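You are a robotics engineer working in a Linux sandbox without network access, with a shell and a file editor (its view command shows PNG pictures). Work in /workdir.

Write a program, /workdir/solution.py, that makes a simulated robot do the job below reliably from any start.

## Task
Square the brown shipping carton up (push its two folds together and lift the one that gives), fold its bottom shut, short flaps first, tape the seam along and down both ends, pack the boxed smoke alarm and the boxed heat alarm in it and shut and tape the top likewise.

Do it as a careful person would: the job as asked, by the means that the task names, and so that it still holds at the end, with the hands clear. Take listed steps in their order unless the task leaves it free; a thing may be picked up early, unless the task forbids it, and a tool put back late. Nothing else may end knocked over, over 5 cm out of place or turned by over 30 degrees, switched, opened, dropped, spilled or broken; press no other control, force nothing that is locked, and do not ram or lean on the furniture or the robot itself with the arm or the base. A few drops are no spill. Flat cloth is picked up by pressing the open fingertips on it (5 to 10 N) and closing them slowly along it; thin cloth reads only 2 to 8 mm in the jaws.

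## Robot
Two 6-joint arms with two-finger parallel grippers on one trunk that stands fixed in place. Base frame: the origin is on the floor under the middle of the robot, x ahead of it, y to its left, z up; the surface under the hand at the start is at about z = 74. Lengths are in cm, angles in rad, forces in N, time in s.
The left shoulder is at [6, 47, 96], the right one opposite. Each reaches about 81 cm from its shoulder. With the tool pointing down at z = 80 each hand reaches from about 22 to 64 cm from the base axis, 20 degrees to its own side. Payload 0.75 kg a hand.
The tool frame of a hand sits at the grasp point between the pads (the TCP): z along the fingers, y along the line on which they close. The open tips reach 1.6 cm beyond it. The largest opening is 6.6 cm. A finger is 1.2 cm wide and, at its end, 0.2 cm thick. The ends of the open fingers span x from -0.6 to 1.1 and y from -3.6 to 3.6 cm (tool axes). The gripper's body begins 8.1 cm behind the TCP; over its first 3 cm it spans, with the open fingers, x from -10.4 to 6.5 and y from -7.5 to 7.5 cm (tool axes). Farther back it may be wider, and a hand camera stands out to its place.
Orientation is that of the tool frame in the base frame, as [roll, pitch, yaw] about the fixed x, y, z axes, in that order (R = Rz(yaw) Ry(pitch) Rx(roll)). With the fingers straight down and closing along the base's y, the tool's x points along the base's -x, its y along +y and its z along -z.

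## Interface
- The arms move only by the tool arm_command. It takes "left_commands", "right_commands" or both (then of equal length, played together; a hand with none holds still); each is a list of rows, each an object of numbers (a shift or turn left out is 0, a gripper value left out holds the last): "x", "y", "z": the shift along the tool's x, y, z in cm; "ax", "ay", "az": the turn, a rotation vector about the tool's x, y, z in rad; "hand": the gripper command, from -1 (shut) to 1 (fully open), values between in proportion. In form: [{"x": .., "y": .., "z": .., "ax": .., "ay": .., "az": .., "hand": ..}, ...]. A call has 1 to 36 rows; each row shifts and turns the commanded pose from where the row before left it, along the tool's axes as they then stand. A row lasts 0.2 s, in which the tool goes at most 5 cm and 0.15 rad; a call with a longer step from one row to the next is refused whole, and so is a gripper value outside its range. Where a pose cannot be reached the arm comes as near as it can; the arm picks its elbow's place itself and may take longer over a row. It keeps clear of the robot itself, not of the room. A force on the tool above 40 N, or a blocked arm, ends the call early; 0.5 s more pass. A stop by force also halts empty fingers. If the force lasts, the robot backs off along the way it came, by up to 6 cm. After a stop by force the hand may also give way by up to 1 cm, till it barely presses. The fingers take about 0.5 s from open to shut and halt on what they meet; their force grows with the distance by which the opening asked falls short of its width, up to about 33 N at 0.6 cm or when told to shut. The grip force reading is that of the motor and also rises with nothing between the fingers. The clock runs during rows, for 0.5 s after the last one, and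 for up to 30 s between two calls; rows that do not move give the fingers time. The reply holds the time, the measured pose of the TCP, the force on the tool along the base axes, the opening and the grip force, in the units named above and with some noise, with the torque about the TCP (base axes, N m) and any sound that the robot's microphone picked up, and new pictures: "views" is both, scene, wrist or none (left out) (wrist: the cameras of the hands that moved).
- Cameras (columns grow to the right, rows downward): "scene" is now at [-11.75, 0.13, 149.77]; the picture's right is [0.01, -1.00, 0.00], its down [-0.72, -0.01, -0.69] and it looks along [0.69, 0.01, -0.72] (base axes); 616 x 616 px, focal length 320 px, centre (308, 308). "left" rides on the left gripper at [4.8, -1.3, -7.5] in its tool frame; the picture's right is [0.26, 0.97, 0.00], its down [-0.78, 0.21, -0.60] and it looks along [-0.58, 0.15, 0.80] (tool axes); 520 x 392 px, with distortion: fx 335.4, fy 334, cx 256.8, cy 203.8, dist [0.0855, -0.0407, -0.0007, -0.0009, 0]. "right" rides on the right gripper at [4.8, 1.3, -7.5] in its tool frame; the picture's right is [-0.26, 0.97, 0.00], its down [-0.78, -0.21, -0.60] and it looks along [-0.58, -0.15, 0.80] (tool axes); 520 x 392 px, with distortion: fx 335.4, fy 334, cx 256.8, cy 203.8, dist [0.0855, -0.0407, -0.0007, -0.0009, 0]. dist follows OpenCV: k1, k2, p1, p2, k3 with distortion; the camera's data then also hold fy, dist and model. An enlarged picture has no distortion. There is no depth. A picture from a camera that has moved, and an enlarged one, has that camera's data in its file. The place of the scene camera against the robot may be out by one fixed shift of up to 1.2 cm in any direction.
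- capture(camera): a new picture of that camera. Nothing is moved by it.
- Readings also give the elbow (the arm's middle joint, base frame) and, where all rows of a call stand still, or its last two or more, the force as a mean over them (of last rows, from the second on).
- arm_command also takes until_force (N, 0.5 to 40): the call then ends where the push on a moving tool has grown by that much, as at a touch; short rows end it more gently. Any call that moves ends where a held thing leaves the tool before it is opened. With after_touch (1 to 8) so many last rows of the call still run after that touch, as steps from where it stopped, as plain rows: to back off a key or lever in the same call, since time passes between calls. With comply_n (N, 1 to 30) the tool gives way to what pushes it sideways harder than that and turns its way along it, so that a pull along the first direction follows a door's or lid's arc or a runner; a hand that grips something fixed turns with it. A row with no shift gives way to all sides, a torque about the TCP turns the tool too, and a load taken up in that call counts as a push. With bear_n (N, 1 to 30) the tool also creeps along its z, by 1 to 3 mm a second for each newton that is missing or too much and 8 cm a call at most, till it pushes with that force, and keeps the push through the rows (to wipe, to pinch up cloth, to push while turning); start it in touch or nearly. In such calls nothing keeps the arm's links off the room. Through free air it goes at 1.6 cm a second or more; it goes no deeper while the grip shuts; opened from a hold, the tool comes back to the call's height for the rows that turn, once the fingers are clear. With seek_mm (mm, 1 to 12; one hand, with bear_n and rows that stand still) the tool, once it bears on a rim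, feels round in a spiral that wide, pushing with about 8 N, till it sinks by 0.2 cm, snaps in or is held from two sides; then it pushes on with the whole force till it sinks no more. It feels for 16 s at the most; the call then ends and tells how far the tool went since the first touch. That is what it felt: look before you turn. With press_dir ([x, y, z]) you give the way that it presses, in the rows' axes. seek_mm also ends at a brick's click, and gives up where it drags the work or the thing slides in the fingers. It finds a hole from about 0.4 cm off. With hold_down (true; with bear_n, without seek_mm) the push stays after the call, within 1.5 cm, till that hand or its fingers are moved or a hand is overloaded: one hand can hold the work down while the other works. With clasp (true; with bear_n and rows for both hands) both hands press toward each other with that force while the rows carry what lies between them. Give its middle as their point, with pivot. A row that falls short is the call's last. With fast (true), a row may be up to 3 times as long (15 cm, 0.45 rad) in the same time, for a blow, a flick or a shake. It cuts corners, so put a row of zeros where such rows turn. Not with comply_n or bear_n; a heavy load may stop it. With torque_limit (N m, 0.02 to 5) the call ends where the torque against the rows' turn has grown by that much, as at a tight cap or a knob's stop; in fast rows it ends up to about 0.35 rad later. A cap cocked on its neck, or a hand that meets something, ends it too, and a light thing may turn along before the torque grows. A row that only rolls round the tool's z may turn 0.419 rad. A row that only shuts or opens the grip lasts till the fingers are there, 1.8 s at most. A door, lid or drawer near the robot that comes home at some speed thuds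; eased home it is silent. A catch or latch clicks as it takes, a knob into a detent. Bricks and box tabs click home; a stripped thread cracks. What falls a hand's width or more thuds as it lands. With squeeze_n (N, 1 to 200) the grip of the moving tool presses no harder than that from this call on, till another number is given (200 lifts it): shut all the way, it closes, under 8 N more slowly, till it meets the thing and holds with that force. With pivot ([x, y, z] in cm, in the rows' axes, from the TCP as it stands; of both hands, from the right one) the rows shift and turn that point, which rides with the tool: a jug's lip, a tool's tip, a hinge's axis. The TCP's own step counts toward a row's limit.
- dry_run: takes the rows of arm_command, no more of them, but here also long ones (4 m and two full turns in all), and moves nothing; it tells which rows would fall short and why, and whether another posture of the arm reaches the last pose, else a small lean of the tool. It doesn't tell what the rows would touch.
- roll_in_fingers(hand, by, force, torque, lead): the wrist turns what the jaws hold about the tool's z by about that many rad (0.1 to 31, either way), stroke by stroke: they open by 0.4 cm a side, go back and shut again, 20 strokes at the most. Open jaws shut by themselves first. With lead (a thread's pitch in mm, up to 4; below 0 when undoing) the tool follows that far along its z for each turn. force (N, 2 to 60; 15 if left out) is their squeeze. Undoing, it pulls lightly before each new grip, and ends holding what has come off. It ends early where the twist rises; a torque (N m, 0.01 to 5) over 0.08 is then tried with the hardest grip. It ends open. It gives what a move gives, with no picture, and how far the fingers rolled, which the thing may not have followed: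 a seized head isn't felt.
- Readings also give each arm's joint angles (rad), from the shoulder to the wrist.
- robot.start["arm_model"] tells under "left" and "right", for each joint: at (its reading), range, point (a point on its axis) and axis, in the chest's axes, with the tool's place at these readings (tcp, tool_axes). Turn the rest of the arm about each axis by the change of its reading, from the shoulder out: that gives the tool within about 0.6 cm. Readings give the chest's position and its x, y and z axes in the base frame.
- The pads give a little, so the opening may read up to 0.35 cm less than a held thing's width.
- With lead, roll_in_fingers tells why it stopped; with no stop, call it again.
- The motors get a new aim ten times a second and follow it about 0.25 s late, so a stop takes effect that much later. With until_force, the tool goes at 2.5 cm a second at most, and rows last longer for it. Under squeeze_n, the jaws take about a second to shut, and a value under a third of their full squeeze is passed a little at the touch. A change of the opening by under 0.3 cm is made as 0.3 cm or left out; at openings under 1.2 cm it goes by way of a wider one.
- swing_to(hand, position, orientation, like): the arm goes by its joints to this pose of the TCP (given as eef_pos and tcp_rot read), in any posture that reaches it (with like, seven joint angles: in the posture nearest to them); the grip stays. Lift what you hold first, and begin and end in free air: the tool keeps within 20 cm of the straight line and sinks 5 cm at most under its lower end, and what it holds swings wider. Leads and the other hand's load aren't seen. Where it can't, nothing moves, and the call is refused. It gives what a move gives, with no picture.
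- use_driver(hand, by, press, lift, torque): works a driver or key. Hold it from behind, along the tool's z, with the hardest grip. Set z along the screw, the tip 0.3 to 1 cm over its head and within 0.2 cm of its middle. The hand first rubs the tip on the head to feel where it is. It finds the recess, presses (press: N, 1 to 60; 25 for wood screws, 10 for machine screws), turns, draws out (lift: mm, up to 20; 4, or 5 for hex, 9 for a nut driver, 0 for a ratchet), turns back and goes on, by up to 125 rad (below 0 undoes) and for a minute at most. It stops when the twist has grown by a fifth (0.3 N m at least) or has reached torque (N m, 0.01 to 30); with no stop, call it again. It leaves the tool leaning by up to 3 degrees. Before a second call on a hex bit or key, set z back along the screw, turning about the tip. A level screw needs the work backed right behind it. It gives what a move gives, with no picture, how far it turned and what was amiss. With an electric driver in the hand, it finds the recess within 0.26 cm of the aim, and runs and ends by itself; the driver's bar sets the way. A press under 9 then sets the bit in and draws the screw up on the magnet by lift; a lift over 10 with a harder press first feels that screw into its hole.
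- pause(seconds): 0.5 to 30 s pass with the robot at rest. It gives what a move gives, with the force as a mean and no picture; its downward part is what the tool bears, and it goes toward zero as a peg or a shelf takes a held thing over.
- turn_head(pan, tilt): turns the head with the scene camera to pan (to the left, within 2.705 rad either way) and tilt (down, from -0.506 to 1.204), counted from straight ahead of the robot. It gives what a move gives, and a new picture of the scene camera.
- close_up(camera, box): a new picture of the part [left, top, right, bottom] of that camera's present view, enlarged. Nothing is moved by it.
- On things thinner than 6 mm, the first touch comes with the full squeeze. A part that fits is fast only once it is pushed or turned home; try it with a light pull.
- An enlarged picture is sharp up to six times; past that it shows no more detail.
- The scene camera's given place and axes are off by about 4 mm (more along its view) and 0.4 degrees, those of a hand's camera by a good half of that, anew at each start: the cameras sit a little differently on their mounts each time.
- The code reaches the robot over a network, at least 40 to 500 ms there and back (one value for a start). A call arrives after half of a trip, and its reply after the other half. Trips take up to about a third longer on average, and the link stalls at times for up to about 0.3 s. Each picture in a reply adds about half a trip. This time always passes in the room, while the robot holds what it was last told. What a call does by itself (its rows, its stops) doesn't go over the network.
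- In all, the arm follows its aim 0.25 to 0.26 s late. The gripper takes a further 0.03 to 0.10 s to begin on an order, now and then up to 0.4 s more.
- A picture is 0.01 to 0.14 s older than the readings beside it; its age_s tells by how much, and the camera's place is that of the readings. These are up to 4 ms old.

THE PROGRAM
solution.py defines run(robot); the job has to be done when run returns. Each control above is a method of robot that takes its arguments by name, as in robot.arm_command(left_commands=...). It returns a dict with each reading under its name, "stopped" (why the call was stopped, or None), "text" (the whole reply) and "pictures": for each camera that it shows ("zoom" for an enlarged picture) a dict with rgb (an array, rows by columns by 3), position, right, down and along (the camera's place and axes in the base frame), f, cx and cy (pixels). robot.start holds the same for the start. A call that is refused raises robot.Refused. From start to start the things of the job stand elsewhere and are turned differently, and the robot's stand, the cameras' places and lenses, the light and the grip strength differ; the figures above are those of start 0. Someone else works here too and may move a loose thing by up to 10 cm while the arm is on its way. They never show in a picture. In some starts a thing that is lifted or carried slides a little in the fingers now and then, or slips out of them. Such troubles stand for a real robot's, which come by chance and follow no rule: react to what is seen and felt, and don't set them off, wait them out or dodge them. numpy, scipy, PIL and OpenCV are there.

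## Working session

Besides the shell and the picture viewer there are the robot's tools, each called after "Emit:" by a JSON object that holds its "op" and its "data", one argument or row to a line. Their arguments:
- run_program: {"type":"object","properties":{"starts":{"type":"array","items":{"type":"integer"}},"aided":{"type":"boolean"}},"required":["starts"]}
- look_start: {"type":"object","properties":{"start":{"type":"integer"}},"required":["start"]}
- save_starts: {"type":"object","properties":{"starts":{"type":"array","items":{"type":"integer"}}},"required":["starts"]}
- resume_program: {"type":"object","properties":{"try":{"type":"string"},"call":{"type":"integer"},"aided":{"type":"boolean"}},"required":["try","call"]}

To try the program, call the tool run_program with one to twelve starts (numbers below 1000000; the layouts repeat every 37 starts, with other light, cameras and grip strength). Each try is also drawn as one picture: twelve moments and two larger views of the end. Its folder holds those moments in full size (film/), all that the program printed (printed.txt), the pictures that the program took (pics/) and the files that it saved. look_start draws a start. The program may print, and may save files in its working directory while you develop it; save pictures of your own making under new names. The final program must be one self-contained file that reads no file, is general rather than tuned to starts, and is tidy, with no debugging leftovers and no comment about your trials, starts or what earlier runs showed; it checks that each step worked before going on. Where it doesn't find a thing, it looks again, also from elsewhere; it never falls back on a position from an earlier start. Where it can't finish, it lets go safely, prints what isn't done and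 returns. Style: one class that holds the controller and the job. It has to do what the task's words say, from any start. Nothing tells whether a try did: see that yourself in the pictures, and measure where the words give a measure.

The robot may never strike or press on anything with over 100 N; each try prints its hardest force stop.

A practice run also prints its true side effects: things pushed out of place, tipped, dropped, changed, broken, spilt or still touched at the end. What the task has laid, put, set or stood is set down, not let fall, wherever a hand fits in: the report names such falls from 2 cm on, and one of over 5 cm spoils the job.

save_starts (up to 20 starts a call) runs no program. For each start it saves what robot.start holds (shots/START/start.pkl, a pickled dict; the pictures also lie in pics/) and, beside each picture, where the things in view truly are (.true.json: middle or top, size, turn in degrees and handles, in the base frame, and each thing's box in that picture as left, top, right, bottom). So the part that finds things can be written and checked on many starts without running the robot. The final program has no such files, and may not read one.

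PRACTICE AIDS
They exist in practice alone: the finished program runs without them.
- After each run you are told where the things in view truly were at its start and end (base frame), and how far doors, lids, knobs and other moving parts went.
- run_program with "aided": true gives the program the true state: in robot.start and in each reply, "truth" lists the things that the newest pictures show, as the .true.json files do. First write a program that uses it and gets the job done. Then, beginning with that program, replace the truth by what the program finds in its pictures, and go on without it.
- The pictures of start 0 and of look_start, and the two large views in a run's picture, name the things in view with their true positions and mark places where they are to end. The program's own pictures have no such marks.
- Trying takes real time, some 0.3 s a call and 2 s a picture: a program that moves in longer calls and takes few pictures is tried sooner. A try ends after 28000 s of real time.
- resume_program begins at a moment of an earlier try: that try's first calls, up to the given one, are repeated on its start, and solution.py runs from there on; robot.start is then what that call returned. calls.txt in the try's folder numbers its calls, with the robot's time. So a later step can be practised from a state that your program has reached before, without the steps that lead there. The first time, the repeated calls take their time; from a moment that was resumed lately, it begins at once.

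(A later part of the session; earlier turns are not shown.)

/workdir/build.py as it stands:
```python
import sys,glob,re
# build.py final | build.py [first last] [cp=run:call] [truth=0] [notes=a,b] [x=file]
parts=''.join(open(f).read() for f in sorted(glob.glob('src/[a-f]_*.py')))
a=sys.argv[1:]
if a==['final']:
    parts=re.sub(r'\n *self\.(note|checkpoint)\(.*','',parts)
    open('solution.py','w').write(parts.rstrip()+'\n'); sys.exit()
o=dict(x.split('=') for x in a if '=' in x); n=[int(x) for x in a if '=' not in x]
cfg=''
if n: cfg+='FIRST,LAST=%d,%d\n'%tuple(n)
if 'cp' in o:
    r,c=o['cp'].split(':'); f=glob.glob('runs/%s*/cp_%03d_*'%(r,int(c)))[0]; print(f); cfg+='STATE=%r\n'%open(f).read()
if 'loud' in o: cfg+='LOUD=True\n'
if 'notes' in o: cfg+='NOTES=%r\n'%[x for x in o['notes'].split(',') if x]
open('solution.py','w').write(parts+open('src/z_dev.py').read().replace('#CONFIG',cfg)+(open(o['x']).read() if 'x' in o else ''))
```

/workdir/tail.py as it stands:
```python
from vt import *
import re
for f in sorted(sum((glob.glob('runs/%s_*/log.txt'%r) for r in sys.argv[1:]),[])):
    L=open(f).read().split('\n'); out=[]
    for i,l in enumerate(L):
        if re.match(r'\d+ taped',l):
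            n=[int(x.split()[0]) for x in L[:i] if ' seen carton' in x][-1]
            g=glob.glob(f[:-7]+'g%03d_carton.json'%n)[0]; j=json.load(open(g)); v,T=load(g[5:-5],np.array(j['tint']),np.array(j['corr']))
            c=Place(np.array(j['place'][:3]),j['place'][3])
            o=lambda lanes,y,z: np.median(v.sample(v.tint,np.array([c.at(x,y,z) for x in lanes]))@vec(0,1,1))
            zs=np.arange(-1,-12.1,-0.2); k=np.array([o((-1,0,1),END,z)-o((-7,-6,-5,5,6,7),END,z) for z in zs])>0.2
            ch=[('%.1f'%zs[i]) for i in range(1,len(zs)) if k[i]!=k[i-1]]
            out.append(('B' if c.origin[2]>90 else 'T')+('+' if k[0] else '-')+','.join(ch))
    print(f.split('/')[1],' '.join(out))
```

Emit:
{"op": "run_program", "data": {
  "starts": [172,167,20,181,29,96],
  "aided": true
}}

```text
start 172: the program ran to its end; ended at 159 s after 100 calls; force stops 0; side effects: sh smoke is still touched; sh heat is still touched; picture: runs/173_start172/film.png
truly, at the start (base frame, cm): brown shipping carton middle [38.5, -12.2, 74.2], turned -91.0 degrees; boxed smoke alarm middle [37.6, 9.0, 79.2], turned -17.0 degrees; brown shipping carton inside top [32.8, -12.1, 82.8], turned -91.0 degrees; boxed heat alarm middle [60.8, 3.9, 79.2], turned 156.0 degrees; brown shipping carton front bottom flap middle [27.9, -12.1, 74.2], turned to 0.0 degrees (shut 90.0, open 0.0); brown shipping carton left bottom flap middle [28.3, -8.6, 74.9], turned to 0.0 degrees (shut 90.0, open 0.0); brown shipping carton left wall middle [38.5, -8.7, 74.9], turned to 2.0 degrees (shut 90.0, open 0.0); brown shipping carton back bottom flap middle [27.7, -29.1, 75.2], turned to 0.0 degrees (shut 90.0, open 0.0); brown shipping carton back wall middle [38.3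, -29.2, 75.2], turned to 178.0 degrees (shut 90.0, open 0.0); brown shipping carton left top flap middle [48.8, -8.8, 74.9], turned to 0.0 degrees (shut 90.0, open 0.0); brown shipping carton front top flap middle [49.1, -12.3, 74.2], turned to 0.0 degrees (shut 90.0, open 0.0); brown shipping carton back top flap middle [48.9, -29.3, 75.2], turned to 0.0 degrees (shut 90.0, open 0.0)
truly, at the end (base frame, cm): brown shipping carton middle [38.5, -12.2, 74.2], turned -91.0 degrees; boxed smoke alarm middle [-5.5, -4.0, 88.5], turned 88.0 degrees; brown shipping carton inside top [32.8, -12.1, 82.8], turned -91.0 degrees; boxed heat alarm middle [7.4, -3.3, 88.5], turned 87.0 degrees; brown shipping carton back bottom flap middle [27.7, -29.1, 75.2], turned to 0.0 degrees (shut 90.0, open 0.0); brown shipping carton right wall middle [38.3, -32.7, 74.5], turned to 2.0 degrees (shut 90.0, open 0.0); brown shipping carton back wall middle [38.3, -29.2, 75.2], turned to 178.0 degrees (shut 90.0, open 0.0); brown shipping carton back top flap middle [48.9, -29.3, 75.2], turned to 0.0 degrees (shut 90.0, open 0.0); red tape gun middle [47.4, -58.8, 76.9], turned 5.0 degrees
truly, parts that move: brown shipping carton front bottom flap turns from 90 (shut) to 0 (open) degrees: 0 at the start, 0 to 0 on the way, 0 at the end; brown shipping carton left bottom flap turns from 90 (shut) to 0 (open) degrees: 0 at the start, 0 to 0 on the way, 0 at the end; brown shipping carton left wall turns from 90 (shut) to 0 (open) degrees: 2 at the start, 2 to 2 on the way, 2 at the end; brown shipping carton back bottom flap turns from 90 (shut) to 0 (open) degrees: 0 at the start, 0 to 0 on the way, 0 at the end; brown shipping carton back wall turns from 90 (shut) to 0 (open) degrees: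 178 at the start, 178 to 178 on the way, 178 at the end; brown shipping carton left top flap turns from 90 (shut) to 0 (open) degrees: 0 at the start, 0 to 0 on the way, 0 at the end; brown shipping carton front top flap turns from 90 (shut) to 0 (open) degrees: 0 at the start, 0 to 0 on the way, 0 at the end; brown shipping carton back top flap turns from 90 (shut) to 0 (open) degrees: 0 at the start, 0 to 0 on the way, 0 at the end
100 end  |  wall - B - - - 0 T - - - 0

start 167: the program ran to its end; ended at 132 s after 79 calls; force stops 0; side effects: sh smoke is still touched; sh heat is still touched; picture: runs/173_start167/film.png
truly, at the start (base frame, cm): boxed smoke alarm middle [38.1, 12.5, 79.2], turned 178.0 degrees; brown shipping carton inside top [33.9, -9.4, 82.8], turned -92.0 degrees; boxed heat alarm middle [60.7, 11.9, 79.2], turned 23.0 degrees; brown shipping carton back wall middle [38.9, -26.6, 75.2], turned to 178.0 degrees (shut 90.0, open 0.0); brown shipping carton back bottom flap middle [28.3, -26.2, 75.2], turned to 0.0 degrees (shut 90.0, open 0.0); brown shipping carton back top flap middle [49.5, -27.0, 75.2], turned to 0.0 degrees (shut 90.0, open 0.0); brown shipping carton front bottom flap middle [29.0, -9.2, 74.2], turned to 0.0 degrees (shut 90.0, open 0.0); brown shipping carton left wall middle [39.8, -6.1, 74.9], turned to 2.0 degrees (shut 90.0, open 0.0); brown shipping carton left bottom flap middle [29.5, -5.7, 74.9], turned to 0.0 degrees (shut 90.0, open 0.0); brown shipping carton front top flap middle [50.2, -10.1, 74.2], turned to 0.0 degrees (shut 90.0, open 0.0); brown shipping carton left top flap middle [50.0, -6.5, 74.9], turned to 0.0 degrees (shut 90.0, open 0.0); carton leaflet middle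 [69.6, -18.1, 87.3], turned -82.0 degrees; red tape gun middle [42.4, -53.8, 76.9], turned 5.0 degrees
truly, at the end (base frame, cm): brown shipping carton middle [39.6, -9.6, 74.2], turned -92.0 degrees; boxed smoke alarm middle [-6.0, -3.3, 88.5], turned 90.0 degrees; brown shipping carton inside top [33.9, -9.4, 82.8], turned -92.0 degrees; boxed heat alarm middle [7.2, -2.9, 88.5], turned -90.0 degrees; brown shipping carton right bottom flap middle [28.5, -29.7, 74.5], turned to -0.0 degrees (shut 90.0, open 0.0); brown shipping carton back bottom flap middle [28.3, -26.2, 75.2], turned to 0.0 degrees (shut 90.0, open 0.0); brown shipping carton right wall middle [38.8, -30.1, 74.5], turned to 2.0 degrees (shut 90.0, open 0.0); brown shipping carton back wall middle [38.9, -26.6, 75.2], turned to 178.0 degrees (shut 90.0, open 0.0); red tape gun middle [42.4, -53.8, 76.9], turned 5.0 degrees; brown shipping carton right top flap middle [49.0, -30.5, 74.5], turned to -0.0 degrees (shut 90.0, open 0.0); brown shipping carton back top flap middle [49.5, -27.0, 75.2], turned to 0.0 degrees (shut 90.0, open 0.0)
truly, parts that move: brown shipping carton back wall turns from 90 (shut) to 0 (open) degrees: 178 at the start, 178 to 178 on the way, 178 at the end; brown shipping carton back bottom flap turns from 90 (shut) to 0 (open) degrees: 0 at the start, 0 to 0 on the way, 0 at the end; brown shipping carton back top flap turns from 90 (shut) to 0 (open) degrees: 0 at the start, 0 to 0 on the way, 0 at the end; brown shipping carton front bottom flap turns from 90 (shut) to 0 (open) degrees: 0 at the start, 0 to 0 on the way, 0 at the end; brown shipping carton left wall turns from 90 (shut) to 0 (open) degrees: 2 at the start, 2 to 2 on the way, 2 at the end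; brown shipping carton left bottom flap turns from 90 (shut) to 0 (open) degrees: 0 at the start, 0 to 0 on the way, 0 at the end; brown shipping carton front top flap turns from 90 (shut) to 0 (open) degrees: 0 at the start, 0 to 0 on the way, 0 at the end; brown shipping carton left top flap turns from 90 (shut) to 0 (open) degrees: 0 at the start, 0 to 0 on the way, 0 at the end
79 end  |  wall - B - -0 - 0 T - - - 0

start 20: the program ran to its end; ended at 124 s after 75 calls; force stops 0; side effects: sh smoke is still touched; sh heat is still touched; picture: runs/173_start20/film.png
truly, at the start (base frame, cm): brown shipping carton middle [45.8, -21.1, 74.2], turned -98.0 degrees; boxed smoke alarm middle [39.4, 6.1, 79.2], turned 48.0 degrees; brown shipping carton inside top [40.2, -20.3, 82.8], turned -98.0 degrees; boxed heat alarm middle [57.9, 4.8, 79.2], turned 152.0 degrees; brown shipping carton left bottom flap middle [36.2, -16.2, 74.9], turned to 0.0 degrees (shut 90.0, open 0.0); brown shipping carton front bottom flap middle [35.3, -19.6, 74.2], turned to 0.0 degrees (shut 90.0, open 0.0); brown shipping carton back bottom flap middle [33.0, -36.4, 75.2], turned to 0.0 degrees (shut 90.0, open 0.0); brown shipping carton left wall middle [46.3, -17.6, 74.9], turned to 2.0 degrees (shut 90.0, open 0.0); brown shipping carton back wall middle [43.5, -37.9, 75.2], turned to 178.0 degrees (shut 90.0, open 0.0); brown shipping carton left top flap middle [56.5, -19.0, 74.9], turned to 0.0 degrees (shut 90.0, open 0.0); brown shipping carton front top flap middle [56.4, -22.6, 74.2], turned to 0.0 degrees (shut 90.0, open 0.0)
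truly, at the end (base frame, cm): brown shipping carton middle [45.8, -21.1, 74.2], turned -98.0 degrees; boxed smoke alarm middle [-7.0, -4.2, 88.5], turned -91.0 degrees; brown shipping carton inside top [40.2, -20.3, 82.8], turned -98.0 degrees; boxed heat alarm middle [6.1, -4.4, 88.5], turned 89.0 degrees; brown shipping carton back bottom flap middle [33.0, -36.4, 75.2], turned to 0.0 degrees (shut 90.0, open 0.0); brown shipping carton right bottom flap middle [32.9, -40.0, 74.5], turned to -0.0 degrees (shut 90.0, open 0.0); brown shipping carton back wall middle [43.5, -37.9, 75.2], turned to 178.0 degrees (shut 90.0, open 0.0); brown shipping carton front bottom flap middle [35.3, -19.6, 74.2], turned to 0.0 degrees (shut 90.0, open 0.0); brown shipping carton back top flap middle [54.0, -39.4, 75.2], turned to 0.0 degrees (shut 90.0, open 0.0); red tape gun middle [42.4, -63.8, 76.9], turned 5.0 degrees; brown shipping carton left bottom flap middle [36.2, -16.2, 74.9], turned to 0.0 degrees (shut 90.0, open 0.0)
truly, parts that move: brown shipping carton left bottom flap turns from 90 (shut) to 0 (open) degrees: 0 at the start, 0 to 0 on the way, 0 at the end; brown shipping carton front bottom flap turns from 90 (shut) to 0 (open) degrees: 0 at the start, 0 to 0 on the way, 0 at the end; brown shipping carton back bottom flap turns from 90 (shut) to 0 (open) degrees: 0 at the start, 0 to 0 on the way, 0 at the end; brown shipping carton left wall turns from 90 (shut) to 0 (open) degrees: 2 at the start, 2 to 2 on the way, 2 at the end; brown shipping carton back wall turns from 90 (shut) to 0 (open) degrees: 178 at the start, 178 to 178 on the way, 178 at the end; brown shipping carton left top flap turns from 90 (shut) to 0 (open) degrees: 0 at the start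, 0 to 0 on the way, 0 at the end; brown shipping carton front top flap turns from 90 (shut) to 0 (open) degrees: 0 at the start, 0 to 0 on the way, 0 at the end; brown shipping carton back top flap turns from 90 (shut) to 0 (open) degrees: 0 at the start, 0 to 0 on the way, 0 at the end
75 end  |  wall - B 0 -0 0 0 T - - - 0

start 181: the program ran to its end; ended at 109 s after 76 calls; force stops 0; side effects: sh smoke is still touched; sh heat is still touched; picture: runs/173_start181/film.png
truly, at the start (base frame, cm): boxed smoke alarm middle [56.2, 16.9, 79.2], turned 121.0 degrees; brown shipping carton inside top [33.3, -10.5, 82.8], turned -90.0 degrees; boxed heat alarm middle [31.6, 8.6, 79.2], turned -70.0 degrees; brown shipping carton left bottom flap middle [28.8, -7.0, 74.9], turned to 0.0 degrees (shut 90.0, open 0.0); brown shipping carton front bottom flap middle [28.4, -10.5, 74.2], turned to 0.0 degrees (shut 90.0, open 0.0); brown shipping carton back bottom flap middle [28.4, -27.5, 75.2], turned to 0.0 degrees (shut 90.0, open 0.0); brown shipping carton left wall middle [39.0, -7.0, 74.9], turned to 2.0 degrees (shut 90.0, open 0.0); brown shipping carton back wall middle [39.0, -27.5, 75.2], turned to 178.0 degrees (shut 90.0, open 0.0); brown shipping carton left top flap middle [49.2, -7.0, 74.9], turned to 0.0 degrees (shut 90.0, open 0.0); brown shipping carton front top flap middle [49.6, -10.5, 74.2], turned to 0.0 degrees (shut 90.0, open 0.0); brown shipping carton back top flap middle [49.6, -27.5, 75.2], turned to 0.0 degrees (shut 90.0, open 0.0)
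truly, at the end (base frame, cm): brown shipping carton middle [39.0, -10.5, 74.2], turned -90.0 degrees; boxed smoke alarm middle [6.7, -3.4, 88.5], turned 88.0 degrees; brown shipping carton inside top [33.3, -10.5, 82.8], turned -90.0 degrees; boxed heat alarm middle [-6.7, -3.5, 88.5], turned -92.0 degrees; brown shipping carton back bottom flap middle [28.4, -27.5, 75.2], turned to 0.0 degrees (shut 90.0, open 0.0); brown shipping carton right wall middle [39.0, -31.0, 74.5], turned to 2.0 degrees (shut 90.0, open 0.0); brown shipping carton back wall middle [39.0, -27.5, 75.2], turned to 178.0 degrees (shut 90.0, open 0.0); red tape gun middle [42.4, -53.8, 76.9], turned 5.0 degrees; brown shipping carton right top flap middle [49.2, -31.0, 74.5], turned to -0.0 degrees (shut 90.0, open 0.0); brown shipping carton back top flap middle [49.6, -27.5, 75.2], turned to 0.0 degrees (shut 90.0, open 0.0)
truly, parts that move: brown shipping carton left bottom flap turns from 90 (shut) to 0 (open) degrees: 0 at the start, 0 to 0 on the way, 0 at the end; brown shipping carton front bottom flap turns from 90 (shut) to 0 (open) degrees: 0 at the start, 0 to 0 on the way, 0 at the end; brown shipping carton back bottom flap turns from 90 (shut) to 0 (open) degrees: 0 at the start, 0 to 0 on the way, 0 at the end; brown shipping carton left wall turns from 90 (shut) to 0 (open) degrees: 2 at the start, 2 to 2 on the way, 2 at the end; brown shipping carton back wall turns from 90 (shut) to 0 (open) degrees: 178 at the start, 178 to 178 on the way, 178 at the end; brown shipping carton left top flap turns from 90 (shut) to 0 (open) degrees: 0 at the start, 0 to 0 on the way, 0 at the end; brown shipping carton front top flap turns from 90 (shut) to 0 (open) degrees: 0 at the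 start, 0 to 0 on the way, 0 at the end; brown shipping carton back top flap turns from 90 (shut) to 0 (open) degrees: 0 at the start, 0 to 0 on the way, 0 at the end
76 end  |  wall - B - - - 0 T - - - 0

start 29: the program ran to its end; ended at 107 s after 80 calls; force stops 0; side effects: sh smoke is still touched; sh heat is still touched; picture: runs/173_start29/film.png
truly, at the start (base frame, cm): brown shipping carton middle [48.2, -25.0, 74.2], turned -99.0 degrees; boxed smoke alarm middle [38.9, -0.7, 79.2], turned -50.0 degrees; brown shipping carton inside top [42.6, -24.1, 82.8], turned -99.0 degrees; boxed heat alarm middle [51.5, -4.8, 79.2], turned 87.0 degrees; brown shipping carton back wall middle [45.4, -41.8, 75.2], turned to 178.0 degrees (shut 90.0, open 0.0); brown shipping carton back bottom flap middle [34.9, -40.0, 75.2], turned to 0.0 degrees (shut 90.0, open 0.0); brown shipping carton left bottom flap middle [38.7, -19.9, 74.9], turned to 0.0 degrees (shut 90.0, open 0.0); brown shipping carton back top flap middle [55.9, -43.5, 75.2], turned to 0.0 degrees (shut 90.0, open 0.0); brown shipping carton front bottom flap middle [37.7, -23.3, 74.2], turned to 0.0 degrees (shut 90.0, open 0.0); brown shipping carton left wall middle [48.8, -21.5, 74.9], turned to 2.0 degrees (shut 90.0, open 0.0); brown shipping carton front top flap middle [58.7, -26.7, 74.2], turned to 0.0 degrees (shut 90.0, open 0.0); brown shipping carton left top flap middle [58.9, -23.2, 74.9], turned to 0.0 degrees (shut 90.0, open 0.0); red tape gun middle [47.4, -63.8, 76.9], turned 5.0 degrees; carton leaflet middle [78.5, -39.4, 87.3], turned -90.0 degrees
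truly, at the end (base frame, cm): brown shipping carton middle [48.2, -25.0, 74.2], turned -99.0 degrees; boxed smoke alarm middle [-6.6, -2.7, 88.5], turned -91.0 degrees; brown shipping carton inside top [42.6, -24.1, 82.8], turned -99.0 degrees; boxed heat alarm middle [6.5, -3.0, 88.5], turned 90.0 degrees; brown shipping carton back bottom flap middle [34.9, -40.0, 75.2], turned to 0.0 degrees (shut 90.0, open 0.0); brown shipping carton right bottom flap middle [34.7, -43.5, 74.5], turned to -0.0 degrees (shut 90.0, open 0.0); brown shipping carton back wall middle [45.4, -41.8, 75.2], turned to 178.0 degrees (shut 90.0, open 0.0); brown shipping carton front bottom flap middle [37.7, -23.3, 74.2], turned to 0.0 degrees (shut 90.0, open 0.0); brown shipping carton left bottom flap middle [38.7, -19.9, 74.9], turned to 0.0 degrees (shut 90.0, open 0.0)
truly, parts that move: brown shipping carton back wall turns from 90 (shut) to 0 (open) degrees: 178 at the start, 178 to 178 on the way, 178 at the end; brown shipping carton back bottom flap turns from 90 (shut) to 0 (open) degrees: 0 at the start, 0 to 0 on the way, 0 at the end; brown shipping carton left bottom flap turns from 90 (shut) to 0 (open) degrees: 0 at the start, 0 to 0 on the way, 0 at the end; brown shipping carton back top flap turns from 90 (shut) to 0 (open) degrees: 0 at the start, 0 to 0 on the way, 0 at the end; brown shipping carton front bottom flap turns from 90 (shut) to 0 (open) degrees: 0 at the start, 0 to 0 on the way, 0 at the end; brown shipping carton left wall turns from 90 (shut) to 0 (open) degrees: 2 at the start, 2 to 2 on the way, 2 at the end; brown shipping carton front top flap turns from 90 (shut) to 0 (open) degrees: 0 at the start, 0 to 0 on the way, 0 at the end; brown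 shipping carton left top flap turns from 90 (shut) to 0 (open) degrees: 0 at the start, 0 to 0 on the way, 0 at the end
80 end  |  wall - B 0 -0 0 0 T - - - -

start 96: the program ran to its end; ended at 126 s after 77 calls; force stops 0; side effects: sh smoke is still touched; sh heat is still touched; picture: runs/173_start96/film.png
truly, at the start (base frame, cm): brown shipping carton middle [47.3, -10.0, 74.2], turned -90.0 degrees; boxed smoke alarm middle [32.7, 12.4, 79.2], turned 73.0 degrees; brown shipping carton inside top [41.6, -10.0, 82.8], turned -90.0 degrees; boxed heat alarm middle [47.5, 12.1, 79.2], turned 43.0 degrees; brown shipping carton front bottom flap middle [36.6, -10.0, 74.2], turned to 0.0 degrees (shut 90.0, open 0.0); brown shipping carton left bottom flap middle [37.0, -6.5, 74.9], turned to 0.0 degrees (shut 90.0, open 0.0); brown shipping carton back bottom flap middle [36.7, -27.0, 75.2], turned to 0.0 degrees (shut 90.0, open 0.0); brown shipping carton left wall middle [47.2, -6.4, 74.9], turned to 2.0 degrees (shut 90.0, open 0.0); brown shipping carton back wall middle [47.4, -26.9, 75.2], turned to 178.0 degrees (shut 90.0, open 0.0); brown shipping carton left top flap middle [57.5, -6.4, 74.9], turned to 0.0 degrees (shut 90.0, open 0.0); brown shipping carton front top flap middle [57.9, -9.9, 74.2], turned to 0.0 degrees (shut 90.0, open 0.0); brown shipping carton back top flap middle [58.0, -26.9, 75.2], turned to 0.0 degrees (shut 90.0, open 0.0)
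truly, at the end (base frame, cm): brown shipping carton middle [47.3, -10.0, 74.2], turned -90.0 degrees; boxed smoke alarm middle [-6.3, -4.3, 88.5], turned -95.0 degrees; brown shipping carton inside top [41.6, -10.0, 82.8], turned -90.0 degrees; boxed heat alarm middle [6.4, -3.9, 88.5], turned 85.0 degrees; brown shipping carton right bottom flap middle [37.2, -30.5, 74.5], turned to -0.0 degrees (shut 90.0, open 0.0); brown shipping carton back bottom flap middle [36.7, -27.0, 75.2], turned to 0.0 degrees (shut 90.0, open 0.0); red tape gun middle [47.4, -48.8, 76.9], turned 5.0 degrees; brown shipping carton right wall middle [47.4, -30.5, 74.5], turned to 2.0 degrees (shut 90.0, open 0.0); brown shipping carton back wall middle [47.4, -26.9, 75.2], turned to 178.0 degrees (shut 90.0, open 0.0)
truly, parts that move: brown shipping carton front bottom flap turns from 90 (shut) to 0 (open) degrees: 0 at the start, 0 to 0 on the way, 0 at the end; brown shipping carton left bottom flap turns from 90 (shut) to 0 (open) degrees: 0 at the start, 0 to 0 on the way, 0 at the end; brown shipping carton back bottom flap turns from 90 (shut) to 0 (open) degrees: 0 at the start, 0 to 0 on the way, 0 at the end; brown shipping carton left wall turns from 90 (shut) to 0 (open) degrees: 2 at the start, 2 to 2 on the way, 2 at the end; brown shipping carton back wall turns from 90 (shut) to 0 (open) degrees: 178 at the start, 178 to 178 on the way, 178 at the end; brown shipping carton left top flap turns from 90 (shut) to 0 (open) degrees: 0 at the start, 0 to 0 on the way, 0 at the end; brown shipping carton front top flap turns from 90 (shut) to 0 (open) degrees: 0 at the start, 0 to 0 on the way, 0 at the end; brown shipping carton back top flap turns from 90 (shut) to 0 (open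) degrees: 0 at the start, 0 to 0 on the way, 0 at the end
77 end  |  wall - B - -0 - 0 T - - - -
```

```bash
cd /workdir; for s in 172 167 20 181 29 96; do echo $s; grep -h "q wrist\|arrival\|retry" runs/173_start$s/log.txt | cut -c1-70 | sed 's/q arrival/a/' | tr '\n' ';' | sed 's/  */ /g'; echo; done; python3 hs.py 172 | cut -c1-190; python3 tail.py 172
```

```text
172
54 a 0.22 [ 0.06 -0.11 -0.18] ;58 q wrist [-0.34 -0.07 0. ] 3.19 0.85 ;59 a 0.41 [0.27 0.3 0.06] ;63 a 0.14 [-0.09 -0.07 -0.07] ;67 a 0.15 [-0.1 0.07 0.08] ;78 a 0.33 [ 0.11 -0.07 -0.3 ] ;81 q wrist [ 0.43 -0.17 0. ] 1.67 0.69 ;82 a 0.25 [-0.05 0.14 -0.2 ] ;84 a 0.08 [-0.01 0.05 -0.06] ;88 a 0.36 [-0.24 -0.02 0.27] ;
167
33 a 0.19 [ 0.06 -0.03 -0.18] ;37 q wrist [-0.11 0.16 0. ] 0.87 0.87 ;38 a 0.21 [ 0.04 -0.2 0.02] ;41 a 0.26 [-0.12 -0.18 0.14] ;45 a 0.35 [-0.35 -0.07 0.01] ;58 a 0.36 [ 0.17 -0.04 -0.32] ;62 q wrist [0.5 0.1 0. ] 1.15 0.80 ;63 a 0.20 [-0.17 -0.05 -0.1 ] ;65 a 0.11 [ 0.02 -0.09 0.06] ;69 a 0.44 [-0.11 -0.07 0.42] ;
20
33 a 0.26 [-0.06 -0.06 -0.24] ;35 q wrist [-0.76 -0.36 0. ] 1.98 0.84 ;36 a 0.12 [-0.03 -0.05 -0.11] ;37 a 0.10 [ 0.01 -0.1 0.03] ;41 a 0.25 [-0.23 0.01 0.09] ;54 a 0.23 [ 0.03 0.08 -0.21] ;57 q wrist [1.07 0.21 0. ] 2.00 0.74 ;58 a 0.40 [-0.11 -0.1 -0.37] ;60 a 0.19 [-0.16 0.06 -0.07] ;64 a 0.26 [-0.16 -0.05 0.2 ] ;
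181
33 a 0.18 [-0.02 -0.08 -0.16] ;36 q wrist [ 0.4 -0.47 0. ] 5.03 0.85 ;37 a 0.10 [-0.09 -0.04 0.02] ;38 a 0.11 [-0.03 0.1 -0.03] ;42 a 0.32 [-0.26 0.13 0.13] ;54 a 0.44 [ 0.09 -0.12 -0.41] ;57 q wrist [ 0.59 -0.75 0. ] 4.34 0.85 ;58 a 0.16 [ 0.11 0.11 -0.05] ;62 a 0.39 [ 0.32 -0.08 0.21] ;66 a 0.18 [0.11 0.09 0.12] ;
29
33 a 0.21 [-0.14 -0.15 -0.04] ;37 q wrist [ 0.17 -0.19 0. ] 1.01 0.81 ;38 a 0.27 [ 0.18 -0.04 0.2 ] ;40 a 0.19 [ 0.03 -0.13 0.13] ;44 a 0.26 [-0.22 0.01 0.14] ;56 a 0.29 [-0.05 0.05 -0.28] ;60 q wrist [-0.23 -0.15 0. ] -1.16 0.83 ;61 a 0.23 [-0.09 0.21 -0.02] ;64 a 0.19 [-0.15 0.05 0.12] ;68 a 0.25 [-0.1 -0. 0.23] ;
96
33 a 0.13 [ 0.05 -0.04 -0.11] ;34 q wrist [-0.57 -0.57 0. ] 5.72 0.78 ;35 a 0.15 [ 0.12 -0.05 -0.08] ;37 a 0.21 [-0.17 -0.09 -0.07] ;41 a 0.40 [-0.32 0.24 0. ] ;54 a 0.29 [ 0.05 -0.12 -0.26] ;58 q wrist [ 0.96 -0.08 0. ] 7.38 0.59 ;59 a 0.16 [0.06 0.08 0.13] ;61 a 0.17 [ 0.08 -0.14 0.06] ;65 a 0.60 [-0.52 -0.02 0.29] ;
172_start167  bottom flaps 52/48 err x-0.1 a+1.7 | tip x+0.1 z+0.6 | moved x-0.1 y+0.1 a+0 flaps 90/90 sh 0.65 b 57 err x+0.1 a+1.0 | taping moved x+0.1 y-0.1 a+1
172_start170  bottom flaps 51/47 err x+0.2 a+2.3 | tip x+0.2 z+0.3 | moved x-0.2 y-0.1 a+0 flaps 90/87 sh 0.63 b 95 err x+0.1 a+1.9 | taping moved x+0.6 y-0.3 a+3
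172_start170  top    flaps 46/50 err x+0.2 a+1.3 | tip x-0.3 z+0.3 | moved x-0.1 y+0.0 a+0 flaps 88/90 sh 0.54 b 87 err x+0.4 a-0.3 | taping moved x+0.3 y-0.3 a+0
172_start172  bottom flaps 50/48 err x-0.1 a+1.1 | tip x+0.5 z+0.6 | moved x-0.1 y+0.0 a+0 flaps 90/88 sh 0.69 b 87 err x+0.0 a+0.7 | taping moved x-0.0 y-0.1 a+0
172_start172  top    flaps 49/50 err x-0.1 a+0.2 | tip x-0.2 z+0.6 | moved x-0.1 y+0.1 a+0 flaps 88/90 sh 0.59 b 90 err x+0.0 a-0.5 | taping moved x-0.1 y-0.1 a+0
172_start173  bottom flaps 51/48 err x+0.3 a+2.0 | tip x+0.1 z+0.9 | moved x-0.1 y+0.1 a+0 flaps 90/90 sh 0.65 b 47 err x+0.4 a+1.6 | taping moved x+0.0 y+0.0 a+0
172_start174  bottom flaps 52/48 err x-0.3 a+1.5 | tip x+0.4 z+0.7 | moved x+0.0 y+0.0 a+0 flaps 90/90 sh 0.69 b 87 err x-0.4 a+1.2 | taping moved x+0.0 y+0.0 a+0
172_start174  top    flaps 47/51 err x-0.3 a+0.9 | tip x-0.1 z+0.7 | moved x-0.1 y+0.1 a+0 flaps 90/90 sh 0.61 b 88 err x-0.4 a+0.9 | taping moved x+0.1 y-0.1 a+0
172_start175  bottom flaps 50/48 err x+0.0 a+1.1 | tip x+0.3 z+0.5 | moved x-0.1 y+0.0 a+0 flaps 90/90 sh 0.67 b 10 err x-0.0 a+1.0 | taping moved x-0.1 y-0.1 a+0
172_start176  bottom flaps 50/48 err x+0.2 a+1.0 | tip x+0.2 z+0.6 | moved x+0.0 y+0.0 a+0 flaps 90/90 sh 0.70 b 90 err x+0.2 a+0.5 | taping moved x+0.3 y-0.0 a+0
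172_start176  top    flaps 48/51 err x+0.2 a+0.0 | tip x-0.1 z+0.6 | moved x+0.0 y+0.0 a+0 flaps 90/90 sh 0.62 b 88 err x+0.1 a-0.2 | taping moved x+0.0 y+0.0 a+0
172_start177  bottom flaps 50/49 err x+0.5 a+1.7 | tip x+0.3 z+0.5 | moved x+0.0 y+0.0 a+0 flaps 90/90 sh 0.70 b 10 err x+0.5 a+1.6 | taping moved x+0.1 y-0.1 a+1
172_start177  top    flaps 48/51 err x+0.4 a+1.3 | tip x-0.3 z+0.5 | moved x-0.1 y-0.1 a+0 flaps 90/90 sh 0.60 b 87 err x+0.6 a+0.8 | taping moved x+0.1 y+0.1 a+0
172_start178  bottom flaps 51/48 err x+0.2 a+1.8 | tip x-0.1 z+0.8 | moved x-0.2 y+0.1 a+0 flaps 90/88 sh 0.66 b 76 err x+0.3 a+1.4 | taping moved x+0.0 y+0.0 a+0
172_start179  bottom flaps 50/48 err x-0.9 a+0.9 | tip x+0.2 z+0.3 | moved x+0.0 y+0.0 a+0 flaps 90/90 sh 0.65 b 55 err x-0.8 a+0.5 | taping moved x+0.2 y+0.1 a+0
172_start179  top    flaps 48/50 err x-0.9 a-0.3 | tip x-0.3 z+0.4 | moved x+0.0 y+0.0 a+0 flaps 90/90 sh 0.57 b 89 err x-0.9 a-0.0 | taping moved x+0.0 y+0.0 a+0
172_start180  bottom flaps 51/48 err x-0.3 a-0.1 | tip x-0.1 z+0.6 | moved x-0.1 y+0.0 a+0 flaps 88/90 sh 0.67 b 59 err x-0.2 a+0.3 | taping moved x-0.0 y-0.1 a+0
172_start180  top    flaps 48/52 err x-0.3 a-0.2 | tip x-0.2 z+0.6 | moved x+0.0 y+0.0 a+0 flaps 90/88 sh 0.60 b 91 err x-0.3 a-0.6 | taping moved x-0.1 y-0.1 a+0
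172_start181  bottom flaps 50/47 err x+0.2 a+1.7 | tip x+0.6 z+0.3 | moved x+0.0 y+0.0 a+0 flaps 90/90 sh 0.61 b 36 err x+0.3 a+1.2 | taping moved x-0.0 y-0.1 a+0
172_start181  top    flaps 48/50 err x+0.2 a+0.9 | tip x+0.2 z+0.3 | moved x+0.0 y+0.0 a+0 flaps 90/90 sh 0.55 b 90 err x+0.3 a-0.1 | taping moved x+0.0 y+0.0 a+0
172_start167 B+-6.2 T+-5.6,-6.4
172_start170 B+-6.0 T+-4.2,-5.0,-11.0
172_start172 B+-5.6 T+-5.2,-6.0
172_start173 B+-6.2 T+-5.4,-6.4
172_start174 B+-5.0 T+-4.4,-5.2,-11.4
172_start175 B+-6.0 T+-5.8,-6.6
172_start176 B+-6.0 T+-5.4,-6.4
172_start177 B+-5.8 T+-5.6,-6.4
172_start178 B+-6.0 T+-5.6,-6.6
172_start179 B+-6.0 T+-5.6,-6.6
172_start180 B+-6.0 T+-5.4,-6.2
172_start181 B+-6.2 T+-5.4,-6.2
```

```bash
cd /workdir && python3 build.py final && cat lint.py | head -40; python3 lint.py; awk 'length>120' solution.py; wc -l solution.py; grep -n "note\|checkpoint\|print" solution.py; python3 -m pyflakes solution.py 2>&1 | head
```

```text
import ast,re,collections
src=open('solution.py').read(); t=ast.parse(src)
words=collections.Counter(re.findall(r'[A-Za-z_]\w*',src))
defs=set()
for n in ast.walk(t):
    if isinstance(n,(ast.FunctionDef,ast.ClassDef)): defs.add(n.name)
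    if isinstance(n,ast.alias): defs.add(n.asname or n.name)
for n in t.body:
    if isinstance(n,ast.Assign):
        for x in ast.walk(n.targets[0]):
            if isinstance(x,ast.Name): defs.add(x.id)
print('once:',[d for d in defs if words[d]<2])
for f in ast.walk(t):
    if isinstance(f,ast.FunctionDef):
        st={n.id for n in ast.walk(f) if isinstance(n,ast.Name) and isinstance(n.ctx,ast.Store)}|{a.arg for a in f.args.args}
        ld={n.id for n in ast.walk(f) if isinstance(n,ast.Name) and isinstance(n.ctx,ast.Load)}
        u=st-ld-{'_','self','cls'}
        if u: print(f.name,u)
at={n.attr for n in ast.walk(t) if isinstance(n,ast.Attribute) and isinstance(n.ctx,ast.Store)}
al={n.attr for n in ast.walk(t) if isinstance(n,ast.Attribute) and isinstance(n.ctx,ast.Load)}
print('attrs',at-al)
once: []
flipped_gun_shape {'eye'}
tube_shape {'eye'}
carton_shape {'eye'}
attrs set()
1793 solution.py
1786:                print(f"Not done, because {trouble}: " + ", ".join(name for name, _ in steps[index:]) + ".")
python3.13: No module named pyflakes
```

```bash
cd /workdir && cp solution.py final_174.py && rm -rf src_174 && cp -r src src_174
```

```text
(no output)
```

Emit:
{"op": "run_program", "data": {
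  "starts": [182,183,184,185,186,187,188,189,190,191,192,193]
}}

```text
start 182: the program ran to its end; ended at 835 s after 469 calls; force stops 0; side effects: none; picture: runs/174_start182/film.png
truly, at the start (base frame, cm): boxed smoke alarm middle [36.0, 7.2, 79.2], turned 104.0 degrees; brown shipping carton inside top [31.8, -25.2, 82.8], turned -71.0 degrees; boxed heat alarm middle [47.0, 4.3, 79.2], turned -91.0 degrees; brown shipping carton left bottom flap middle [26.3, -23.4, 74.9], turned to 0.0 degrees (shut 90.0, open 0.0); brown shipping carton left wall middle [36.0, -20.1, 74.9], turned to 2.0 degrees (shut 90.0, open 0.0); brown shipping carton front bottom flap middle [27.1, -26.9, 74.2], turned to 0.0 degrees (shut 90.0, open 0.0); brown shipping carton back bottom flap middle [32.6, -42.9, 75.2], turned to 0.0 degrees (shut 90.0, open 0.0); brown shipping carton back wall middle [42.7, -39.4, 75.2], turned to 178.0 degrees (shut 90.0, open 0.0); brown shipping carton left top flap middle [45.7, -16.7, 74.9], turned to 0.0 degrees (shut 90.0, open 0.0); brown shipping carton front top flap middle [47.2, -19.9, 74.2], turned to 0.0 degrees (shut 90.0, open 0.0); brown shipping carton back top flap middle [52.8, -36.0, 75.2], turned to 0.0 degrees (shut 90.0, open 0.0)
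truly, at the end (base frame, cm): brown shipping carton middle [43.5, -8.1, 80.5], turned -42.0 degrees; brown shipping carton back top flap middle [34.8, -17.8, 86.8], turned to 89.9 degrees (shut 90.0, open 0.0); brown shipping carton right top flap middle [43.6, -19.8, 86.4], turned to 89.9 degrees (shut 90.0, open 0.0); brown shipping carton back wall middle [31.9, -21.0, 80.5], turned to 90.1 degrees (shut 90.0, open 0.0); brown shipping carton right wall middle [46.8, -22.7, 80.5], turned to 89.9 degrees (shut 90.0, open 0.0); brown shipping carton front top flap middle [40.6, -11.3, 86.8], turned to 90.2 degrees (shut 90.0, open 0.0); brown shipping carton left top flap middle [31.9, -9.3, 86.4], turned to 89.9 degrees (shut 90.0, open 0.0); red tape gun middle [43.0, -63.2, 76.9], turned 6.0 degrees
truly, parts that move: brown shipping carton left bottom flap turns from 90 (shut) to 0 (open) degrees: 0 at the start, 0 to 100.9 on the way, 89.7 at the end; brown shipping carton left wall turns from 90 (shut) to 0 (open) degrees: 2 at the start, 2 to 135 on the way, 89.9 at the end; brown shipping carton front bottom flap turns from 90 (shut) to 0 (open) degrees: 0 at the start, -4.7 to 90.3 on the way, 90 at the end; brown shipping carton back bottom flap turns from 90 (shut) to 0 (open) degrees: 0 at the start, -3.8 to 90.3 on the way, 90 at the end; brown shipping carton back wall turns from 90 (shut) to 0 (open) degrees: 178 at the start, 45 to 178 on the way, 90.1 at the end; brown shipping carton left top flap turns from 90 (shut) to 0 (open) degrees: 0 at the start, 0 to 97.9 on the way, 89.9 at the end; brown shipping carton front top flap turns from 90 (shut) to 0 (open) degrees: 0 at the start, -8.2 to 90.3 on the way, 90.2 at the end; brown shipping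 carton back top flap turns from 90 (shut) to 0 (open) degrees: 0 at the start, -7.1 to 90.3 on the way, 89.9 at the end

start 183: the program ran to its end; ended at 1005 s after 499 calls; force stops 1, the hardest at 40 N; side effects: none; picture: runs/174_start183/film.png
truly, at the start (base frame, cm): brown shipping carton middle [43.2, -9.6, 74.2], turned -118.0 degrees; boxed smoke alarm middle [51.1, 11.1, 79.2], turned 46.0 degrees; brown shipping carton inside top [38.1, -6.9, 82.8], turned -118.0 degrees; boxed heat alarm middle [39.3, 25.1, 79.2], turned -82.0 degrees; brown shipping carton back bottom flap middle [25.8, -19.7, 75.2], turned to 0.0 degrees (shut 90.0, open 0.0); brown shipping carton front bottom flap middle [33.7, -4.6, 74.2], turned to 0.0 degrees (shut 90.0, open 0.0); brown shipping carton left bottom flap middle [35.7, -1.7, 74.9], turned to 0.0 degrees (shut 90.0, open 0.0); brown shipping carton back wall middle [35.2, -24.6, 75.2], turned to 178.0 degrees (shut 90.0, open 0.0); brown shipping carton left wall middle [44.8, -6.5, 74.9], turned to 2.0 degrees (shut 90.0, open 0.0); brown shipping carton back top flap middle [44.7, -29.6, 75.2], turned to 0.0 degrees (shut 90.0, open 0.0); brown shipping carton front top flap middle [52.6, -14.5, 74.2], turned to 0.0 degrees (shut 90.0, open 0.0); brown shipping carton left top flap middle [53.9, -11.2, 74.9], turned to 0.0 degrees (shut 90.0, open 0.0)
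truly, at the end (base frame, cm): brown shipping carton middle [42.9, -7.9, 80.5], turned -43.0 degrees; boxed smoke alarm middle [33.2, -10.2, 79.9], turned 135.0 degrees; boxed heat alarm middle [41.5, -17.9, 79.9], turned 136.0 degrees; brown shipping carton back top flap middle [34.0, -17.6, 86.8], turned to 90.2 degrees (shut 90.0, open 0.0); brown shipping carton right top flap middle [42.7, -19.7, 86.4], turned to 90.0 degrees (shut 90.0, open 0.0); brown shipping carton back wall middle [31.1, -20.7, 80.5], turned to 90.3 degrees (shut 90.0, open 0.0); brown shipping carton right wall middle [45.9, -22.6, 80.5], turned to 89.7 degrees (shut 90.0, open 0.0); brown shipping carton front top flap middle [39.9, -11.1, 86.8], turned to 90.3 degrees (shut 90.0, open 0.0); red tape gun middle [43.3, -48.6, 76.9], turned 4.0 degrees; brown shipping carton left top flap middle [31.2, -9.0, 86.4], turned to 90.0 degrees (shut 90.0, open 0.0)
truly, parts that move: brown shipping carton back bottom flap turns from 90 (shut) to 0 (open) degrees: 0 at the start, -3.8 to 90.3 on the way, 90 at the end; brown shipping carton front bottom flap turns from 90 (shut) to 0 (open) degrees: 0 at the start, -4.3 to 90.3 on the way, 90 at the end; brown shipping carton left bottom flap turns from 90 (shut) to 0 (open) degrees: 0 at the start, 0 to 100.1 on the way, 89.7 at the end; brown shipping carton back wall turns from 90 (shut) to 0 (open) degrees: 178 at the start, 45 to 178 on the way, 90.3 at the end; brown shipping carton left wall turns from 90 (shut) to 0 (open) degrees: 2 at the start, 2 to 135 on the way, 89.7 at the end; brown shipping carton back top flap turns from 90 (shut) to 0 (open) degrees: 0 at the start, -7.4 to 90.3 on the way, 90.2 at the end; brown shipping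 carton front top flap turns from 90 (shut) to 0 (open) degrees: 0 at the start, -8.5 to 90.3 on the way, 90.3 at the end; brown shipping carton left top flap turns from 90 (shut) to 0 (open) degrees: 0 at the start, 0 to 97.9 on the way, 90 at the end

start 184: the program ran to its end; ended at 853 s after 473 calls; force stops 0; side effects: none; picture: runs/174_start184/film.png
truly, at the start (base frame, cm): brown shipping carton middle [41.4, -3.0, 74.2], turned -81.0 degrees; boxed smoke alarm middle [34.7, 19.5, 79.2], turned 150.0 degrees; brown shipping carton inside top [35.7, -3.8, 82.8], turned -81.0 degrees; boxed heat alarm middle [57.3, 16.9, 79.2], turned 160.0 degrees; brown shipping carton back bottom flap middle [33.5, -21.4, 75.2], turned to 0.0 degrees (shut 90.0, open 0.0); brown shipping carton front bottom flap middle [30.9, -4.6, 74.2], turned to 0.0 degrees (shut 90.0, open 0.0); brown shipping carton left bottom flap middle [30.7, -1.1, 74.9], turned to 0.0 degrees (shut 90.0, open 0.0); brown shipping carton back wall middle [44.0, -19.7, 75.2], turned to 178.0 degrees (shut 90.0, open 0.0); brown shipping carton left wall middle [40.8, 0.5, 74.9], turned to 2.0 degrees (shut 90.0, open 0.0); brown shipping carton back top flap middle [54.5, -18.1, 75.2], turned to 0.0 degrees (shut 90.0, open 0.0); brown shipping carton front top flap middle [51.9, -1.3, 74.2], turned to 0.0 degrees (shut 90.0, open 0.0); brown shipping carton left top flap middle [50.9, 2.1, 74.9], turned to 0.0 degrees (shut 90.0, open 0.0)
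truly, at the end (base frame, cm): brown shipping carton middle [43.4, -8.0, 80.5], turned -43.0 degrees; boxed smoke alarm middle [41.9, -17.5, 79.9], turned 140.0 degrees; boxed heat alarm middle [33.1, -9.9, 79.9], turned 140.0 degrees; brown shipping carton back top flap middle [34.5, -17.6, 86.8], turned to 90.1 degrees (shut 90.0, open 0.0); brown shipping carton right top flap middle [43.2, -19.8, 86.4], turned to 90.0 degrees (shut 90.0, open 0.0); brown shipping carton back wall middle [31.5, -20.7, 80.5], turned to 90.3 degrees (shut 90.0, open 0.0); brown shipping carton right wall middle [46.3, -22.8, 80.5], turned to 89.7 degrees (shut 90.0, open 0.0); brown shipping carton front top flap middle [40.4, -11.2, 86.8], turned to 90.3 degrees (shut 90.0, open 0.0); brown shipping carton left top flap middle [31.7, -9.0, 86.4], turned to 90.0 degrees (shut 90.0, open 0.0); red tape gun middle [48.5, -53.6, 76.9], turned 6.0 degrees
truly, parts that move: brown shipping carton back bottom flap turns from 90 (shut) to 0 (open) degrees: 0 at the start, -2.9 to 90.3 on the way, 90 at the end; brown shipping carton front bottom flap turns from 90 (shut) to 0 (open) degrees: 0 at the start, -3.1 to 90.3 on the way, 90 at the end; brown shipping carton left bottom flap turns from 90 (shut) to 0 (open) degrees: 0 at the start, 0 to 105.8 on the way, 89.7 at the end; brown shipping carton back wall turns from 90 (shut) to 0 (open) degrees: 178 at the start, 45 to 178 on the way, 90.3 at the end; brown shipping carton left wall turns from 90 (shut) to 0 (open) degrees: 2 at the start, 2 to 135 on the way, 89.7 at the end; brown shipping carton back top flap turns from 90 (shut) to 0 (open) degrees: 0 at the start, -6.1 to 90.3 on the way, 90.1 at the end; brown shipping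 carton front top flap turns from 90 (shut) to 0 (open) degrees: 0 at the start, -6.5 to 90.3 on the way, 90.3 at the end; brown shipping carton left top flap turns from 90 (shut) to 0 (open) degrees: 0 at the start, 0 to 97.9 on the way, 90 at the end

start 185: the program ran to its end; ended at 997 s after 487 calls; force stops 0; side effects: none; picture: runs/174_start185/film.png
truly, at the start (base frame, cm): brown shipping carton middle [39.0, -10.5, 74.2], turned -90.0 degrees; boxed smoke alarm middle [31.4, 16.4, 79.2], turned 143.0 degrees; brown shipping carton inside top [33.3, -10.5, 82.8], turned -90.0 degrees; boxed heat alarm middle [49.1, 19.3, 79.2], turned 123.0 degrees; brown shipping carton left bottom flap middle [28.8, -7.0, 74.9], turned to 0.0 degrees (shut 90.0, open 0.0); brown shipping carton left wall middle [39.0, -7.0, 74.9], turned to 2.0 degrees (shut 90.0, open 0.0); brown shipping carton front bottom flap middle [28.4, -10.5, 74.2], turned to 0.0 degrees (shut 90.0, open 0.0); brown shipping carton back bottom flap middle [28.4, -27.5, 75.2], turned to 0.0 degrees (shut 90.0, open 0.0); brown shipping carton left top flap middle [49.2, -7.0, 74.9], turned to 0.0 degrees (shut 90.0, open 0.0); brown shipping carton back wall middle [39.0, -27.5, 75.2], turned to 178.0 degrees (shut 90.0, open 0.0); brown shipping carton front top flap middle [49.6, -10.5, 74.2], turned to 0.0 degrees (shut 90.0, open 0.0); brown shipping carton back top flap middle [49.6, -27.5, 75.2], turned to 0.0 degrees (shut 90.0, open 0.0)
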